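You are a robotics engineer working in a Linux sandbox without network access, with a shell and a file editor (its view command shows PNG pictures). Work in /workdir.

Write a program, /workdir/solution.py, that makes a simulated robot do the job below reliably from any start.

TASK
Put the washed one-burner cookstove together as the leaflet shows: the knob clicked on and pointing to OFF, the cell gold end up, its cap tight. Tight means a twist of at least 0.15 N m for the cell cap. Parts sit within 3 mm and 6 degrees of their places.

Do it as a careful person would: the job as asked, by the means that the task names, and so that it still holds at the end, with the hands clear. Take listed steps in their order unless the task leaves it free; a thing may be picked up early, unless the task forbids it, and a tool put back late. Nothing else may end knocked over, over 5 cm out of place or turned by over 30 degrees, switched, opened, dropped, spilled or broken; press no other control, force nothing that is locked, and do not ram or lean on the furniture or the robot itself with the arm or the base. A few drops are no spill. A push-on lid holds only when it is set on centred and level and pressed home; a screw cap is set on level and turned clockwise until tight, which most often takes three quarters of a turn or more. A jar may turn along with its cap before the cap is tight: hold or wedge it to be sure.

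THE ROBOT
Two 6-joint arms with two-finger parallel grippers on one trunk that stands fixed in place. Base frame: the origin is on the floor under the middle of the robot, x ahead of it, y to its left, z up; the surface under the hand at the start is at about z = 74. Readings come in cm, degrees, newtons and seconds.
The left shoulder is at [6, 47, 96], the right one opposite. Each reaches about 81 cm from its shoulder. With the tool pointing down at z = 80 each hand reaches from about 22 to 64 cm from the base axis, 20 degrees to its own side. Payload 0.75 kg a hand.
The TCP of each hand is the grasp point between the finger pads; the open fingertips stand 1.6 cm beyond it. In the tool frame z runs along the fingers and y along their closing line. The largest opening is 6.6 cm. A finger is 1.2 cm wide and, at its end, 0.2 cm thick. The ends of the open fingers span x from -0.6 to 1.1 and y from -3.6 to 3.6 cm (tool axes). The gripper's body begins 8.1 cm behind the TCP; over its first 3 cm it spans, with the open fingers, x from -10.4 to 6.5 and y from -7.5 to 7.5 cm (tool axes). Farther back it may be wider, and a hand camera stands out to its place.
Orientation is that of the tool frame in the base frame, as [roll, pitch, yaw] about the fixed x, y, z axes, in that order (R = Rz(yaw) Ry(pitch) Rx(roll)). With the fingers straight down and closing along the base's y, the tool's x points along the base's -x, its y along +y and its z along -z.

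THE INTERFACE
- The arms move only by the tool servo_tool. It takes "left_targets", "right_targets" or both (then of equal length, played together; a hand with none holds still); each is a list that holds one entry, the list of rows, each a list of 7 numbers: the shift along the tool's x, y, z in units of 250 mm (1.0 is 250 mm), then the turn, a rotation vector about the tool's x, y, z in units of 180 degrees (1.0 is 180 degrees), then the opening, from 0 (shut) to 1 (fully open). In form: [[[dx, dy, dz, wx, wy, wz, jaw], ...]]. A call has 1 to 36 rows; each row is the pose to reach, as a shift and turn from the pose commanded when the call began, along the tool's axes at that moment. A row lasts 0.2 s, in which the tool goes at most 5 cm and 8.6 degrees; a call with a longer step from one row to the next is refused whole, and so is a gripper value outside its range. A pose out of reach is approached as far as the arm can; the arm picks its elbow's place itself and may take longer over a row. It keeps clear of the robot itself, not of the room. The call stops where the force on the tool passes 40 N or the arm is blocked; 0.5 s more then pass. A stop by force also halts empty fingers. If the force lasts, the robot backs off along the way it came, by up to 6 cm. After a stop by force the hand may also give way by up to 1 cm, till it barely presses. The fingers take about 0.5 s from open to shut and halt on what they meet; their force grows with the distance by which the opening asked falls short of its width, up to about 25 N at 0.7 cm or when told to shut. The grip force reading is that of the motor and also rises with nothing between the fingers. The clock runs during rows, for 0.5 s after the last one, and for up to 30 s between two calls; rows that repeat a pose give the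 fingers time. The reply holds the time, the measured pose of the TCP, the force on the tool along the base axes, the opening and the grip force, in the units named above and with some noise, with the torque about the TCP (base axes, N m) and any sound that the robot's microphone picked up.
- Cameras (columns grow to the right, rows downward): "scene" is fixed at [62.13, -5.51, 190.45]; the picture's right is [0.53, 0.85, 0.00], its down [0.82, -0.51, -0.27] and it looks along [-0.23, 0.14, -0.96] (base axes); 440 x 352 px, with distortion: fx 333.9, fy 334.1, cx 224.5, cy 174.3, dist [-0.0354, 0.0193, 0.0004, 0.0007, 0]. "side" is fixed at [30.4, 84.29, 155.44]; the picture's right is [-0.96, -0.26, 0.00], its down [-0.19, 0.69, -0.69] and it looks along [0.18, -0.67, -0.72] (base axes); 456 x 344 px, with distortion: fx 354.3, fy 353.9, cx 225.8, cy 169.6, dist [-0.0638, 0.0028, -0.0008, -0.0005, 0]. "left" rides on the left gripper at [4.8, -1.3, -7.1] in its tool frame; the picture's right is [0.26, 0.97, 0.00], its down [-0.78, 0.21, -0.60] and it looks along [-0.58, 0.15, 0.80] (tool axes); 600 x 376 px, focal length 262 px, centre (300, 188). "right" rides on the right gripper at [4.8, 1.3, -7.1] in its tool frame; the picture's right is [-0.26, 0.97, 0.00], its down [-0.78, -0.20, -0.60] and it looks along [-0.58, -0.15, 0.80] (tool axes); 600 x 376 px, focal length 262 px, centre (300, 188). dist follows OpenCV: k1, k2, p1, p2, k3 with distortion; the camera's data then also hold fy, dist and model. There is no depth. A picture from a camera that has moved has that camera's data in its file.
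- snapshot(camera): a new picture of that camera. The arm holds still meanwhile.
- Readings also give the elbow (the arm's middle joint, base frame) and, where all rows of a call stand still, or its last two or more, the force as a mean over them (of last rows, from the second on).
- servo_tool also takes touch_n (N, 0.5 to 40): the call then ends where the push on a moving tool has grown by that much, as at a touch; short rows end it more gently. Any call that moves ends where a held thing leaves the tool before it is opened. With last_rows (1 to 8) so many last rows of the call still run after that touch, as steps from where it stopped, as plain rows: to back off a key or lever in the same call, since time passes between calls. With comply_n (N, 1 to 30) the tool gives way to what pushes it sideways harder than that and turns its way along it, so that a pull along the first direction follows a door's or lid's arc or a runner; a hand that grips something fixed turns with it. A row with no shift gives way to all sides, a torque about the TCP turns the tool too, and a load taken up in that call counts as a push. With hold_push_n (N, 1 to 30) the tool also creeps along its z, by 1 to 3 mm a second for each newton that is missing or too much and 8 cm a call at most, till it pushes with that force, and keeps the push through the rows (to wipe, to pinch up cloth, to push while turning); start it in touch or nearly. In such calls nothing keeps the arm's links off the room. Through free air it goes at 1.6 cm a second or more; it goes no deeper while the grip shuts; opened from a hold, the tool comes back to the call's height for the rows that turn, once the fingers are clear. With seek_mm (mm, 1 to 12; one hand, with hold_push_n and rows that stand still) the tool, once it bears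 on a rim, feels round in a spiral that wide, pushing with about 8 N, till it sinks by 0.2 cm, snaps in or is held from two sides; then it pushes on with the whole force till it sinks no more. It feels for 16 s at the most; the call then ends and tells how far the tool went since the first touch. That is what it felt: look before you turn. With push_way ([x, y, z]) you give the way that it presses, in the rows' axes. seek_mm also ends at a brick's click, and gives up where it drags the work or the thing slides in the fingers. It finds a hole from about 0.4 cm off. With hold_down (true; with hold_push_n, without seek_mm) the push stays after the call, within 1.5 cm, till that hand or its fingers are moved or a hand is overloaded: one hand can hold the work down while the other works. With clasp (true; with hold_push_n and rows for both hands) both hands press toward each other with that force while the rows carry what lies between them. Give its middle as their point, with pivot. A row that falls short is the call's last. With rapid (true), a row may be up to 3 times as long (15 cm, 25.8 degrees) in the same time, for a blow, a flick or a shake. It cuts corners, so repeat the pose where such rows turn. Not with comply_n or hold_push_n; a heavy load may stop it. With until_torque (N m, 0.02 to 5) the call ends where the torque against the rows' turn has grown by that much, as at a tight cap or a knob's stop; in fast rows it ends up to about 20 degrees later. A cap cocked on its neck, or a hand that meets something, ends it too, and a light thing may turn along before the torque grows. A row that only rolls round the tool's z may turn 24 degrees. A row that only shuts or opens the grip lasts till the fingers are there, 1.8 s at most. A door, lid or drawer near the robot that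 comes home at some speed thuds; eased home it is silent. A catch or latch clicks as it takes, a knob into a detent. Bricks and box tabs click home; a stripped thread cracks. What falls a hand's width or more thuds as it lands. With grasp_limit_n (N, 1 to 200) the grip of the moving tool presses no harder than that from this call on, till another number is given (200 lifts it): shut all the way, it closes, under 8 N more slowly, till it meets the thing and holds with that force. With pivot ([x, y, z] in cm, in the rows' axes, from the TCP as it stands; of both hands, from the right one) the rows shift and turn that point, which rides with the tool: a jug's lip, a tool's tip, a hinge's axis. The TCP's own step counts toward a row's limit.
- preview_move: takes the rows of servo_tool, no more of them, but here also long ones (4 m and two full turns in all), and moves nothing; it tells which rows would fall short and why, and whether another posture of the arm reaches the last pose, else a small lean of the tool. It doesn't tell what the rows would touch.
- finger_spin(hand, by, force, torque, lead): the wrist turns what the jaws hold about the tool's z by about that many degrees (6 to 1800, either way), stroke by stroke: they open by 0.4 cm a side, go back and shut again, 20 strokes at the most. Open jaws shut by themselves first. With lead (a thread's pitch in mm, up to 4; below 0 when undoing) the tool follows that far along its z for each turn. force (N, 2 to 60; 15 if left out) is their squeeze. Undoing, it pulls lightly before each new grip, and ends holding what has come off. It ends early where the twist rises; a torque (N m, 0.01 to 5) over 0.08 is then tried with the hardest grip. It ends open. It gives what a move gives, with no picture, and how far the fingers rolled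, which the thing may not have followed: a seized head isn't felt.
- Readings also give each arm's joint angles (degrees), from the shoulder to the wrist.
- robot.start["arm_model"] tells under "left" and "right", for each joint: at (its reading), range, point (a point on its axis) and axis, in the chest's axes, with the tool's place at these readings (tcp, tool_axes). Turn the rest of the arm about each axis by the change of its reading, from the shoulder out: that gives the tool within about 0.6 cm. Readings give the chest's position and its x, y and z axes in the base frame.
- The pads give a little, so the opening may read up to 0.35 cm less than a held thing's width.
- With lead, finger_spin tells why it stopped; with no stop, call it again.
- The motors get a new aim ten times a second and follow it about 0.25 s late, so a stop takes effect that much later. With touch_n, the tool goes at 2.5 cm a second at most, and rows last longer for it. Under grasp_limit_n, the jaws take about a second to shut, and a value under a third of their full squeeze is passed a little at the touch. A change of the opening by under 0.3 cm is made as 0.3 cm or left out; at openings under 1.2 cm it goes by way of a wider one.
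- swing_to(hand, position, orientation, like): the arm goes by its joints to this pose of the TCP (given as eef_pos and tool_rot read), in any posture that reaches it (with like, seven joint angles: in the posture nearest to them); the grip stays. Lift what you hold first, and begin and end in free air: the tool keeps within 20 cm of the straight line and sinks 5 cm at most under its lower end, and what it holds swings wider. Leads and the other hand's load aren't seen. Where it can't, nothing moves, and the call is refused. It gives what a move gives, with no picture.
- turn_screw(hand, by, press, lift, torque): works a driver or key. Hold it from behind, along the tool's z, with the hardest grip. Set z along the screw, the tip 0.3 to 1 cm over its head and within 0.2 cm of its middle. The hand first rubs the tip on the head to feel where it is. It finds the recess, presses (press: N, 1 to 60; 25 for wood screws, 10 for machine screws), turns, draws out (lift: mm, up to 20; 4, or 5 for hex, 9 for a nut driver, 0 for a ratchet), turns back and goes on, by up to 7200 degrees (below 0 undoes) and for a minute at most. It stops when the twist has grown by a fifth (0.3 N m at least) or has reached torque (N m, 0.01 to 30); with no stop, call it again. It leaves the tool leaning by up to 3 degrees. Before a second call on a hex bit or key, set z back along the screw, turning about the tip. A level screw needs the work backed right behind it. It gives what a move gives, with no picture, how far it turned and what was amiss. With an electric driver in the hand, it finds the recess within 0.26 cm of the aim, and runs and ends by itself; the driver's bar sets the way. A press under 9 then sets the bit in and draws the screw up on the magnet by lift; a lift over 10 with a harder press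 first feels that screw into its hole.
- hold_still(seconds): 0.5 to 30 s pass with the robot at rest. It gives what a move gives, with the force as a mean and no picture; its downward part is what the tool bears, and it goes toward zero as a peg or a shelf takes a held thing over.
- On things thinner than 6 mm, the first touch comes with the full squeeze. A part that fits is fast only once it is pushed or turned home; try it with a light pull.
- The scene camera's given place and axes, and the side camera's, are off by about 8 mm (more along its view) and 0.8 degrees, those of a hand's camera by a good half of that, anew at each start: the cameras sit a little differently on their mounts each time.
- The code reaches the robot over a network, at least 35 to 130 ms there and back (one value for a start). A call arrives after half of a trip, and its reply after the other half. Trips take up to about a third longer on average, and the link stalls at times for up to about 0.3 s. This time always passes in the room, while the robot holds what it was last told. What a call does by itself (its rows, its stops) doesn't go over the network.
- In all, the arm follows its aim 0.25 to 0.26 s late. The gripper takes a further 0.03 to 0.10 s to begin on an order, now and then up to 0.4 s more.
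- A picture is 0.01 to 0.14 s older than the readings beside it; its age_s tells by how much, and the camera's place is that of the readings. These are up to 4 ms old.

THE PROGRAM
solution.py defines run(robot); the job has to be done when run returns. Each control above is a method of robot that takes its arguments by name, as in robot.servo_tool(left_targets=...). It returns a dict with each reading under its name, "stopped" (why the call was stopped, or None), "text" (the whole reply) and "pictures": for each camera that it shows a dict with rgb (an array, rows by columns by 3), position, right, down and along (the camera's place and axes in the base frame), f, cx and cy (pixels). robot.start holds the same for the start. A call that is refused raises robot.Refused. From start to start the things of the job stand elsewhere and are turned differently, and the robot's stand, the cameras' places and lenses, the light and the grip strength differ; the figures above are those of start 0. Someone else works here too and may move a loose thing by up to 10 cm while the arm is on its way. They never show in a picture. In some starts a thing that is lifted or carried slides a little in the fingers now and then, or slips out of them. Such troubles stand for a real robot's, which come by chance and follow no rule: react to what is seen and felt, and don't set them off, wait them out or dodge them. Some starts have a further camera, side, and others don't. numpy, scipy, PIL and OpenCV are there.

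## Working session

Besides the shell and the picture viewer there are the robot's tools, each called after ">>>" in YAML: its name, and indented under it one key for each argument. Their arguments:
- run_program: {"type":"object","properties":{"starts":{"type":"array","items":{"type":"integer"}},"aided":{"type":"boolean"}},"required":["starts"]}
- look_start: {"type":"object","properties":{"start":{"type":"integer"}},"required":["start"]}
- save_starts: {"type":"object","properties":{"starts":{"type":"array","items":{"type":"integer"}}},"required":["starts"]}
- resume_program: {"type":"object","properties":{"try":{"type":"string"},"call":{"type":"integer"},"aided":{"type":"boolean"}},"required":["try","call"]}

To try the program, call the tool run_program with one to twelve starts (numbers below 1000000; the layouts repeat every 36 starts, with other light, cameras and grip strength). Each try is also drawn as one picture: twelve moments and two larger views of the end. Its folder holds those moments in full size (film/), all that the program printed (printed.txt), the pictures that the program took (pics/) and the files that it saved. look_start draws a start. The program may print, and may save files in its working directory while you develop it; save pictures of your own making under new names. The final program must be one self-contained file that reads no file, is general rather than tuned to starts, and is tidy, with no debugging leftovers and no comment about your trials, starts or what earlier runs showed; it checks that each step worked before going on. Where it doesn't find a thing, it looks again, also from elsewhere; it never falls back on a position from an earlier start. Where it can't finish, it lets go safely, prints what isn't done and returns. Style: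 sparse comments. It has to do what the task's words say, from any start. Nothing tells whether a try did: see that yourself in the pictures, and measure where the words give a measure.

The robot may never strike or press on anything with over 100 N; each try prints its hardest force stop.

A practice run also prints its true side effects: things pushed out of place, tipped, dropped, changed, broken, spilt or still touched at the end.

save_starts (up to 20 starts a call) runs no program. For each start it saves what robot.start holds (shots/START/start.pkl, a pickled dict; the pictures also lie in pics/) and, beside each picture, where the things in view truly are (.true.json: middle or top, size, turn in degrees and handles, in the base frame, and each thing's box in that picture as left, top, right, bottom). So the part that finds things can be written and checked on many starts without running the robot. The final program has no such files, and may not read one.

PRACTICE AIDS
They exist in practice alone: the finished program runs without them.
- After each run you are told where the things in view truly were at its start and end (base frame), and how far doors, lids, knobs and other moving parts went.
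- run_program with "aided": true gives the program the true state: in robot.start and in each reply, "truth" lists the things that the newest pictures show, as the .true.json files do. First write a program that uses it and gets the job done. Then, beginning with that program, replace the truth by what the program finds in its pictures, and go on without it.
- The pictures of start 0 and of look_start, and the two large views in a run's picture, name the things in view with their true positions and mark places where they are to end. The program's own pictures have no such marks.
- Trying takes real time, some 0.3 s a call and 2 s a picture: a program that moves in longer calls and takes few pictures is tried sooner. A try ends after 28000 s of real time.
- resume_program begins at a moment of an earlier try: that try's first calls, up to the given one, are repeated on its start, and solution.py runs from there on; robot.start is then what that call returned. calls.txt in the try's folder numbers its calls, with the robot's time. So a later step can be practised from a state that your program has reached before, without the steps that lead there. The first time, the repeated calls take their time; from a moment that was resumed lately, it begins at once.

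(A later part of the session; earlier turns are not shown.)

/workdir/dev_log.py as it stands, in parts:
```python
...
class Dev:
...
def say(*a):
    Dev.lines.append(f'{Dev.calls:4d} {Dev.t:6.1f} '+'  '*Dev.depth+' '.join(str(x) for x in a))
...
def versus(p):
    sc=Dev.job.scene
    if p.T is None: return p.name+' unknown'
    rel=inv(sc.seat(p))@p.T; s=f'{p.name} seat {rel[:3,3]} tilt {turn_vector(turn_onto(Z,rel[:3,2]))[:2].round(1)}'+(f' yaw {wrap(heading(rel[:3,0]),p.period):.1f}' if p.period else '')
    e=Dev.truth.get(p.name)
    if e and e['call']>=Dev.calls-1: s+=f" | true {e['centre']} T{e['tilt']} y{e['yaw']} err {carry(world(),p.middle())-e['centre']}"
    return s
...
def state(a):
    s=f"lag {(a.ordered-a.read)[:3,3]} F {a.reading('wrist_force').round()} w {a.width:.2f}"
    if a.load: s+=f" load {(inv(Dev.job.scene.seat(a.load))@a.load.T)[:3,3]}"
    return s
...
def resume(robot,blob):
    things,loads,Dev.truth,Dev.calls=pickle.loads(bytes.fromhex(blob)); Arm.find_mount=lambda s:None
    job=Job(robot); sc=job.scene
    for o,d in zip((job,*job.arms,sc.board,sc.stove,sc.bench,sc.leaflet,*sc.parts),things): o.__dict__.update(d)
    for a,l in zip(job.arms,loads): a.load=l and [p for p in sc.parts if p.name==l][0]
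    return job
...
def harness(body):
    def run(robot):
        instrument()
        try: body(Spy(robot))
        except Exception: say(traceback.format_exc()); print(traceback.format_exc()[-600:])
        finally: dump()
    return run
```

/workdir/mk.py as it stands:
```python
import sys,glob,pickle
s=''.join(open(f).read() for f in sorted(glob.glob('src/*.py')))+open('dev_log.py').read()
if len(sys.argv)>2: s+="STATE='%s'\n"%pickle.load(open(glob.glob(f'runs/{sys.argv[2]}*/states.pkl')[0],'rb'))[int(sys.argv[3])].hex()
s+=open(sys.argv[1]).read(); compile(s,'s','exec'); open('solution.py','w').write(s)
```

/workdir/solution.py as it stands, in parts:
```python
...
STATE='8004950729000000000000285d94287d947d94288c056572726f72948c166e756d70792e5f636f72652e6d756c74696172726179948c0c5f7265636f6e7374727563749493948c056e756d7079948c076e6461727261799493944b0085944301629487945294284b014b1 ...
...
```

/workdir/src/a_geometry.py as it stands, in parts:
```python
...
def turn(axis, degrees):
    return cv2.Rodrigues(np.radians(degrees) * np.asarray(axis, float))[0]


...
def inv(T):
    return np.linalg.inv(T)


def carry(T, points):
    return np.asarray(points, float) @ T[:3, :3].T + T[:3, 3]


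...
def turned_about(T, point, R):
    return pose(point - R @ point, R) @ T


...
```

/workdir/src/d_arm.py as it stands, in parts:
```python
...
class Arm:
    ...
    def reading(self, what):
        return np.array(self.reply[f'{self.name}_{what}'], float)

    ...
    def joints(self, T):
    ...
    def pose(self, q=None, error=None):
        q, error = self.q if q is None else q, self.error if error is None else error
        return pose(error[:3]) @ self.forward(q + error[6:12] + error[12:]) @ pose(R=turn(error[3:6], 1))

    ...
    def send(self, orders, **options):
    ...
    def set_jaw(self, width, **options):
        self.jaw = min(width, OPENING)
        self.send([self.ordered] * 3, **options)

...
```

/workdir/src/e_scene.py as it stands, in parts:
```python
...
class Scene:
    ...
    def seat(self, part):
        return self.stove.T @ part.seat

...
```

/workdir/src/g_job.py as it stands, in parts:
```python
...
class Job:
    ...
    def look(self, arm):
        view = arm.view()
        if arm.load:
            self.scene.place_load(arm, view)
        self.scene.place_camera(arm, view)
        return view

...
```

```bash
cd /workdir && cut -c1-230 runs/019_start4/log.txt | grep -v "look #" | sed 's/cap seat.*|//' | head -80
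```

```text
 126  174.1 150 147.4 [ 0.15 -0.76  0.61 -0.1  -0.8   0.36] [0.3  0.47 0.  ] lag [-0.01  0.11  0.34] F [ 4.  2. 11.] w 3.89
 127  174.1  true [41.2, -14.5, 84.0] T0 y-59.0 err [-0.05  0.02 -0.02] [51.2, -8.2, 79.9] -90.0
 128  176.4 set_jaw 5.5 lag [-0.    0.1   0.34] F [ 1.  2. -0.] w 5.48
 130  185.2 -300 -151.9 [-0.01 -1.06  0.31 -0.13 -0.28 -0.28] [ 0.19 -0.13 -0.04] lag [0.12 0.04 0.73] F [0. 1. 0.] w 5.48
 131  186.3 shove [-0.  -0.  -0.2] lag [0.13 0.06 0.52] F [-1. -0.  1.] w 5.48
 132  187.7 set_jaw 0.0 lag [0.12 0.06 0.53] F [3. 4. 6.] w 3.89
 133  187.7  true [41.2, -14.5, 84.0] T0 y-58.0 err [-0.05  0.02 -0.02] [51.2, -8.2, 79.9] -90.0
 135  197.2 300 147.3 [-0.01 -1.19  0.45  0.02 -0.56  0.45] [0.25 0.16 0.07] lag [0.12 0.11 0.78] F [2. 2. 9.] w 3.89
 136  197.2  true [41.2, -14.5, 83.8] T0 y2.0 err [-0.05  0.02  0.18] [51.2, -8.2, 79.9] -90.0
 137  199.1 set_jaw 5.5 lag [0.14 0.1  0.78] F [3. 2. 1.] w 5.48
 139  207.8 -300 -152.1 [ 0.02 -1.21  0.25 -0.18 -0.2  -0.42] [-0.04  0.08 -0.02] lag [0.15 0.07 0.88] F [4. 4. 1.] w 5.48
 140  209.0 shove [-0.  -0.  -0.2] lag [0.15 0.17 0.74] F [3. 3. 1.] w 5.48
 141  210.3 set_jaw 0.0 lag [0.19 0.08 0.77] F [2. 4. 5.] w 3.89
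 142  210.3  true [41.2, -14.5, 83.8] T0 y1.0 err [-0.05  0.02  0.18] [51.2, -8.2, 79.9] -90.0
 143  214.2 120 -33.2 [ 0.05 -0.59 -0.74 -0.04  0.61  0.97] [-0.18  0.07  0.07] lag [0.23 0.25 0.85] F [ 0. -1.  1.] w 3.89
 144  215.1 4 -29.0 [ 0.08 -0.62 -0.72 -0.09  0.59  0.83] [-0.02 -0.25  0.06] lag [0.22 0.26 0.86] F [-5. -3. -0.] w 3.89
 145  215.1  true [41.2, -14.6, 83.7] T0 y-122.0 err [-0.05  0.12  0.28] [51.1, -8.3, 79.9] -90.0
 146  216.4 4 -24.6 [ 0.02 -0.67 -0.65  0.01  0.48  0.52] [ 0.14 -0.54  0.01] lag [0.24 0.25 0.87] F [-7. -6. -0.] w 3.89
 147  217.3 4 -20.4 [ 0.04 -0.76 -0.48 -0.02  0.27  0.34] [ 0.24 -0.46  0.05] lag [0.23 0.25 0.86] F [-6. -6.  0.] w 3.89
 148  218.3 4 -16.5 [ 0.04 -0.78 -0.44  0.02  0.24  0.52] [ 0.26 -0.47  0.01] lag [0.21 0.25 0.86] F [-7. -6. -0.] w 3.89
 149  219.3 4 -12.0 [ 0.02 -0.84 -0.33  0.08  0.08  0.08] [0.16 0.09 0.03] lag [0.22 0.26 0.86] F [-1. -3.  0.] w 3.89
 150  220.2 4 -8.2 [ 0.02 -0.8  -0.43  0.09  0.2   0.27] [0.29 0.45 0.02] lag [0.22 0.26 0.87] F [-0. -2.  0.] w 3.89
 151  220.2  true [41.2, -14.6, 83.7] T0 y-142.0 err [-0.05  0.12  0.28] [51.1, -8.3, 79.9] -90.0
 152  221.5 4 -4.0 [ 0.08 -0.81 -0.41 -0.01  0.15  0.17] [0.29 0.33 0.05] lag [0.21 0.28 0.87] F [ 0. -3. -1.] w 3.89
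 153  222.4 4 -0.3 [ 0.07 -0.83 -0.36  0.01  0.09  0.45] [0.25 0.37 0.04] lag [0.22 0.28 0.87] F [1. 0. 0.] w 3.89
 154  223.4 4 4.1 [ 0.08 -0.79 -0.44  0.02  0.18  0.05] [0.42 0.28 0.03] lag [0.21 0.29 0.87] F [ 1. -1. -1.] w 3.89
 155  224.3 4 7.7 [ 0.09 -0.81 -0.43  0.03  0.23  0.46] [ 0.29 -0.17  0.01] lag [0.19 0.28 0.88] F [-5. -5. -0.] w 3.89
 156  225.3 4 12.0 [ 0.09 -0.79 -0.47  0.04  0.29  0.26] [ 0.22 -0.18  0.05] lag [0.18 0.29 0.88] F [-4. -5. -0.] w 3.89
 157  225.3  true [41.2, -14.6, 83.7] T0 y-163.0 err [-0.05  0.12  0.28] [51.1, -8.3, 79.9] -90.0
 158  226.5 4 15.5 [ 0.11 -0.79 -0.51 -0.06  0.38  0.71] [-0.03 -0.26  0.  ] lag [0.19 0.27 0.9 ] F [-2. -3. -0.] w 3.89
 159  227.4 4 19.8 [ 0.09 -0.94 -0.26 -0.02  0.09  0.48] [ 0.3  -0.44  0.04] lag [0.18 0.26 0.91] F [-6. -6.  0.] w 3.89
 160  228.4 4 24.1 [ 0.07 -0.87 -0.38  0.03  0.25  0.14] [ 0.71 -0.01  0.04] lag [0.19 0.26 0.91] F [-5. -5. -0.] w 3.89
 161  229.4 4 27.6 [ 0.09 -0.88 -0.3  -0.02  0.1   0.68] [ 0.48 -0.42  0.06] lag [0.18 0.27 0.88] F [-6. -6. -0.] w 3.89
 162  230.3 4 32.0 [ 0.08 -0.85 -0.37  0.04  0.24  0.25] [ 0.7  -0.12  0.02] lag [0.17 0.26 0.89] F [-4. -6. -0.] w 3.89
 163  230.3  true [41.2, -14.6, 83.6] T0 y177.0 err [-0.05  0.12  0.38] [51.1, -8.3, 79.9] -90.0
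 164  231.5 4 35.9 [ 0.11 -0.9  -0.28 -0.04  0.12  0.31] [ 0.59 -0.13  0.01] lag [0.17 0.26 0.89] F [-4. -6. -0.] w 3.89
 165  232.4 4 40.0 [ 0.12 -0.91 -0.26 -0.05  0.11  0.23] [ 0.76 -0.16  0.04] lag [0.16 0.26 0.89] F [-1. -3. -1.] w 3.89
 166  233.4 4 43.7 [ 0.1  -0.93 -0.21  0.02  0.01  0.57] [ 0.63 -0.42  0.07] lag [0.17 0.27 0.88] F [-5. -7. -1.] w 3.89
 167  234.4 4 47.8 [ 0.1  -0.86 -0.35  0.    0.22  0.48] [ 0.57 -0.48  0.05] lag [0.16 0.27 0.89] F [-3. -3. -0.] w 3.89
 168  235.3 4 51.8 [ 0.08 -0.91 -0.34  0.05  0.16  0.43] [ 0.66 -0.43  0.09] lag [0.19 0.27 0.92] F [-5. -6.  0.] w 3.89
 169  235.3  true [41.1, -14.6, 83.6] T0 y157.0 err [0.05 0.12 0.38] [51.1, -8.3, 79.9] -90.0
 170  236.5 4 55.9 [ 0.09 -0.93 -0.3   0.01  0.13  0.27] [ 0.58 -0.28  0.  ] lag [0.18 0.27 0.92] F [-2. -3. -0.] w 3.89
 171  237.4 4 59.6 [ 0.08 -0.92 -0.29  0.07  0.14  0.62] [ 0.55 -0.46  0.02] lag [0.16 0.27 0.91] F [-5. -7. -0.] w 3.89
 172  238.4 4 63.7 [ 0.06 -0.91 -0.31  0.12  0.17  0.48] [ 0.5  -0.44  0.06] lag [0.16 0.27 0.91] F [-4. -6. -0.] w 3.89
 173  239.4 4 67.6 [ 0.09 -0.91 -0.34  0.08  0.18  0.53] [ 0.5  -0.53  0.06] lag [0.17 0.29 0.92] F [-5. -6. -1.] w 3.89
 174  240.3 4 71.5 [ 0.06 -0.97 -0.23  0.16  0.04  0.56] [ 0.44 -0.46  0.02] lag [0.16 0.29 0.92] F [-5. -6. -0.] w 3.89
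 175  240.3  true [41.1, -14.6, 83.6] T0 y138.0 err [0.05 0.12 0.38] [51.1, -8.3, 79.9] -90.0
 176  241.5 4 76.0 [ 0.03 -0.98 -0.19  0.19 -0.    0.02] [ 0.35 -0.04  0.03] lag [0.17 0.27 0.91] F [-3. -4.  1.] w 3.89
 177  242.4 4 79.9 [ 0.05 -1.   -0.15  0.12 -0.05  0.07] [ 0.35 -0.03  0.03] lag [0.18 0.26 0.91] F [-2. -4. -0.] w 3.89
 178  243.4 4 83.4 [ 0.13 -0.98 -0.21 -0.07  0.04  0.53] [-0.01 -0.44  0.07] lag [0.17 0.26 0.92] F [-2. -2. -1.] w 3.89
 179  244.3 4 87.7 [ 0.07 -1.01 -0.18  0.06  0.02  0.22] [ 0.53 -0.43  0.04] lag [0.17 0.26 0.93] F [-2. -3.  1.] w 3.89
 180  245.3 4 91.4 [ 0.06 -1.05 -0.13  0.09 -0.03  0.39] [ 0.22 -0.22  0.08] lag [0.17 0.26 0.94] F [ 0. -1.  0.] w 3.89
 181  245.3  true [41.1, -14.6, 83.6] T0 y117.0 err [0.05 0.12 0.38] [51.1, -8.3, 79.9] -90.0
 182  246.4 4 95.1 [ 0.06 -1.04 -0.17  0.11  0.06  0.67] [ 0.37 -0.32  0.12] lag [0.16 0.25 0.95] F [ 0. -1.  7.] w 3.89
 183  247.5 4 99.5 [ 0.02 -1.05 -0.16  0.2  -0.01  0.19] [ 0.43 -0.38  0.08] lag [0.18 0.26 0.95] F [-2. -4.  0.] w 3.89
 184  248.5 4 103.2 [-0.01 -1.05 -0.16  0.23  0.03  0.45] [ 0.35 -0.41  0.12] lag [0.17 0.24 0.95] F [ 1. -0.  4.] w 3.89
 185  249.4 4 107.1 [-0.   -1.08 -0.12  0.22 -0.03  0.46] [ 0.24 -0.37  0.1 ] lag [0.18 0.25 0.96] F [2. 1. 3.] w 3.89
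 186  250.4 4 111.0 [ 0.03 -1.17  0.06  0.2  -0.19  0.5 ] [ 0.2  -0.38  0.12] lag [0.14 0.24 0.95] F [1. 0. 6.] w 3.89
 187  250.4  true [41.2, -14.6, 83.6] T0 y97.0 err [-0.05  0.12  0.38] [51.1, -8.3, 79.9] -90.0
 188  251.5 4 114.9 [-0.03 -1.17  0.05  0.31 -0.2   0.49] [ 0.26 -0.63  0.14] lag [0.16 0.24 0.95] F [-2. -3.  2.] w 3.89
 189  252.6 4 118.8 [-0.03 -1.15  0.    0.32 -0.15  0.58] [ 0.32 -0.43  0.13] lag [0.16 0.25 0.96] F [2. 0. 5.] w 3.89
 190  253.6 4 122.5 [-0.07 -1.19  0.04  0.43 -0.21  0.78] [ 0.33 -0.43  0.21] lag [0.16 0.25 0.97] F [1. 1. 5.] w 3.89
 191  254.6 4 126.0 [-0.11 -1.19  0.03  0.46 -0.2   1.23] [ 0.34 -0.44  0.25] lag [0.18 0.23 0.97] F [1. 0. 6.] w 3.89
 192  254.6  true [41.2, -14.6, 83.6] T0 y82.0 err [-0.05  0.12  0.38] [51.1, -8.3, 79.9] -90.0
 193  256.1 set_jaw 5.5 lag [0.2  0.2  0.97] F [5. 4. 1.] w 5.48
 194  256.1  true [41.2, -14.6, 83.6] T0 y82.0 err [-0.05  0.12  0.38] [51.1, -8.3, 79.9] -90.0
```

```bash
cd /workdir && cat > dev_b.py <<'E'
def body(robot):
    job=resume(robot,STATE); sc=job.scene; arm=job.arms[1]; part=sc.parts[8]
    def spin(by,step,**k):
        M=arm.ordered@inv(arm.pose()); c=carry(M,sc.seat(part)[:3,3]); ax=M[:3,2]; n=int(abs(by)/step-1e-6)+1
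        arm.send([turned_about(arm.ordered,c,turn(ax,-by*(i+1)/n)) for i in range(n)],**k)
        say(by,arm.q[5].round(1),arm.joints(arm.ordered)-arm.q,arm.reading('moment'),state(arm))
    arm.load=None
    def see(): job.look(arm); say(versus(part),Dev.truth['stove']['centre'],Dev.truth['stove']['yaw'])
    arm.set_jaw(5.5); spin(-250,8); arm.set_jaw(0); see()
    for k in range(40):
        spin(5,2.5)
        if k%3==0: see()
        if arm.reply.get('heard'): break
    arm.set_jaw(5.5); see()
run=harness(body)
E
python3 mk.py dev_b.py 019 192
```

```text
(no output)
```

>>> resume_program:
  try: "019_start4"
  call: 192
  aided: true

```text
start 4: the program ran to its end; ended at 285 s after 28 calls; force stops 0; side effects: gs lid is still touched; picture: runs/020_start4/film.png
truly, at the start (base frame, cm): drip dish middle [59.6, -34.1, 76.0], turned 85.0 degrees; mixing tube middle [39.0, 12.5, 78.1], turned -90.0 degrees; brass burner ring middle [34.4, 27.2, 76.2], turned 48.0 degrees; burner top middle [43.0, 32.1, 76.1], turned 74.0 degrees; pan support middle [55.5, 19.0, 78.7], turned -90.0 degrees; knob collar middle [43.5, -27.0, 76.3], turned -90.0 degrees; igniter cell middle [36.1, -36.0, 77.7], turned 117.0 degrees; burner knob middle [45.8, -35.8, 76.6], turned 3.0 degrees; cell cap middle [33.6, -29.3, 76.4], turned 81.0 degrees; one-burner stove body middle [51.2, -8.2, 79.9], turned -90.0 degrees; burner parts board middle [50.0, -7.0, 75.7], turned -90.0 degrees
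truly, at the end (base frame, cm): drip dish middle [59.6, -34.1, 76.0], turned 85.0 degrees; mixing tube middle [39.0, 12.5, 78.1], turned -90.0 degrees; brass burner ring middle [34.4, 27.2, 76.2], turned 48.0 degrees; burner top middle [43.0, 32.1, 76.1], turned 74.0 degrees; pan support middle [55.5, 19.0, 78.7], turned -90.0 degrees; knob collar middle [39.8, -2.8, 82.6], turned -83.0 degrees; burner knob middle [39.7, -2.8, 84.7], turned -86.0 degrees; cell cap middle [40.8, -16.8, 83.6], turned 71.0 degrees; one-burner stove body middle [50.3, -9.8, 79.9], turned -86.0 degrees; burner parts board middle [50.0, -7.0, 75.7], turned -90.0 degrees; burner leaflet middle [83.7, 3.4, 87.3], turned -74.0 degrees
  spin(5,2.5)
    ~~~~^^^^^^^
  File "solution.py", line 1285, in spin
    arm.send([turned_about(arm.ordered,c,turn(ax,-by*(i+1)/n)) for i in range(n)],**k)
    ~~~~~~~~^^^^^^^^^^^^^^^^^^^^^^^^^^^^^^^^^^^^^^^^^^^^^^^^^^^^^^^^^^^^^^^^^^^^^^^^^^
  File "solution.py", line 1242, in send2
    q0,o0=a.q,a.joints(a.ordered); send(a,orders,**k)
                                   ~~~~^^^^^^^^^^^^^^
  File "solution.py", line 604, in send
    raise Setback(self.reply['stopped'])
<run_path>.Setback: stopped in row 2 (right hand): the held thing left the tool; the commanded pose is now the measured one
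```

```bash
cd /workdir && tail -3 runs/019_start4/calls.txt; cut -c1-230 runs/020_start4/log.txt | grep -v "look #" | sed 's/cap seat.*|//; s/lag.*F/F/' | head -80
```

```text
192 254.6 s snapshot
193 256.1 s servo_tool
194 256.2 s snapshot
 193  256.0 set_jaw 5.5 F [5. 4. 1.] w 5.48
 194  263.0 -250 -123.3 [-0.22 -1.34  0.06  0.01 -0.01 -0.73] [-0.02  0.08 -0.07] F [3. 3. 0.] w 5.48
 195  264.3 set_jaw 0.0 F [1. 2. 1.] w 3.97
 196  264.3  true [41.2, -14.6, 83.6] T0 y82.0 err [-0.05  0.12  0.38] [51.1, -8.3, 79.9] -90.0
 197  265.7 5 -120.1 [-0.2  -1.4   0.15  0.13 -0.19  1.13] [-0.28  0.18  0.29] F [5. 5. 2.] w 3.94
 198  265.7  true [41.2, -14.6, 83.6] T0 y81.0 err [-0.05  0.12  0.38] [51.1, -8.3, 79.9] -90.0
 199  267.0 5 -115.5 [-0.22 -1.49  0.32  0.02 -0.45  1.56] [-0.28  0.08  0.4 ] F [4. 4. 1.] w 3.89
 200  267.9 5 -111.0 [-0.19 -1.53  0.37 -0.06 -0.53  2.03] [-0.29  0.12  0.44] F [ 6.  7. -0.] w 3.89
 201  269.0 5 -105.9 [-0.19 -1.55  0.39 -0.05 -0.54  2.03] [-0.35  0.34  0.53] F [6. 6. 6.] w 3.89
 202  269.0  true [41.2, -14.6, 83.6] T0 y72.0 err [-0.05  0.12  0.38] [51.1, -8.3, 79.9] -90.0
 203  270.2 5 -101.5 [-0.27 -1.5   0.32 -0.06 -0.45  2.65] [-0.26  0.1   0.66] F [5. 7. 1.] w 3.89
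 204  271.2 5 -96.4 [-0.37 -1.57  0.46 -0.04 -0.65  2.65] [-0.22  0.25  0.69] F [3. 5. 6.] w 3.89
 205  272.1 5 -91.0 [-0.47 -1.59  0.43 -0.17 -0.62  2.31] [-0.25  0.11  0.62] F [1. 5. 1.] w 3.94
 206  272.1  true [41.2, -14.6, 83.6] T0 y66.0 err [-0.05  0.12  0.38] [51.1, -8.3, 79.9] -90.0
 207  273.6 5 -86.2 [-0.62 -1.55  0.35 -0.07 -0.44  2.62] [-0.44  0.4   0.69] F [6. 8. 5.] w 3.97
 208  274.6 5 -80.8 [-0.66 -1.46  0.21 -0.51 -0.16  2.3 ] [-0.36  0.39  0.59] F [ 5. 10.  0.] w 3.92
 209  275.6 5 -76.3 [-0.77 -1.39  0.11 -0.73  0.05  3.  ] [-0.45  0.65  0.73] F [ 3.  9. -0.] w 3.86
 210  275.6  true [41.2, -14.6, 83.6] T0 y66.0 err [-0.05  0.12  0.38] [51.1, -8.3, 79.9] -90.0
 211  277.0 5 -70.5 [-0.93 -1.33 -0.01 -0.63  0.14  2.28] [-0.24  0.33  0.63] F [2. 7. 0.] w 3.86
 212  277.9 5 -63.8 [-0.85 -1.26 -0.11 -0.61  0.05  0.76] [0.18 0.15 0.16] F [-2.  2. -0.] w 3.62
 213  278.9 5 -59.5 [-0.79 -1.17 -0.27 -0.79  0.29  1.6 ] [-0.09  0.22  0.3 ] F [-2.  5.  0.] w 3.51
 214  278.9  true [41.2, -15.2, 83.6] T0 y67.0 err [-0.05  0.72  0.38] [51.0, -8.7, 79.9] -89.0
 215  280.4 5 -53.8 [-0.76 -1.16 -0.24 -0.69  0.09  1.08] [0.34 0.08 0.22] F [-5. -0. -1.] w 3.38
 216  281.3 5 -48.0 [-0.7  -1.07 -0.37 -0.57  0.45  0.38] [ 0.22 -0.01 -0.03] F [-2.  1. -0.] w 3.08
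 217  282.3 5 -43.5 [-0.62 -1.01 -0.38 -0.48  0.38  1.11] [-0.12  0.45  0.25] F [ 1.  4. -1.] w 2.81
 218  282.3  true [41.1, -16.0, 83.6] T0 y69.0 err [0.05 1.52 0.38] [50.8, -9.2, 79.9] -87.0
 219  283.8 5 -38.0 [-0.59 -0.93 -0.48 -0.28  0.55  0.73] [0.07 0.1  0.09] F [-3.  0. -1.] w 2.57
 220  285.2 ** servo_tool {'stopped': 'stopped in row 2 (right hand): the held thing left the tool; the commanded pose is now the measured one', 'stopped in row 2 (right hand)': 'the held thing left the tool; the commanded pose is
 220  285.2 Traceback (most recent call last):
  File "solution.py", line 1276, in run
    try: body(Spy(robot))
         ~~~~^^^^^^^^^^^^
  File "solution.py", line 1291, in body
    spin(5,2.5)
    ~~~~^^^^^^^
  File "solution.py", line 1285, in spin
    arm.send([turned_about(arm.ordered,c,turn(ax,-by*(i+1)/n)) for i in range(n)],**k)
    ~~~~~~~~^^^^^^^^^^^^^^^^^^^^^^^^^^^^^^^^^^^^^^^^^^^^^^^^^^^^^^^^^^^^^^^^^^^^^^^^^^
  File "solution.py", line 1242, in send2
    q0,o0=a.q,a.joints(a.ordered); send(a,orders,**k)
                                   ~~~~^^^^^^^^^^^^^^
  File "solution.py", line 604, in send
    raise Setback(self.reply['stopped'])
<run_path>.Setback: stopped in row 2 (right hand): the held thing left the tool; the commanded pose is now the measured one
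```

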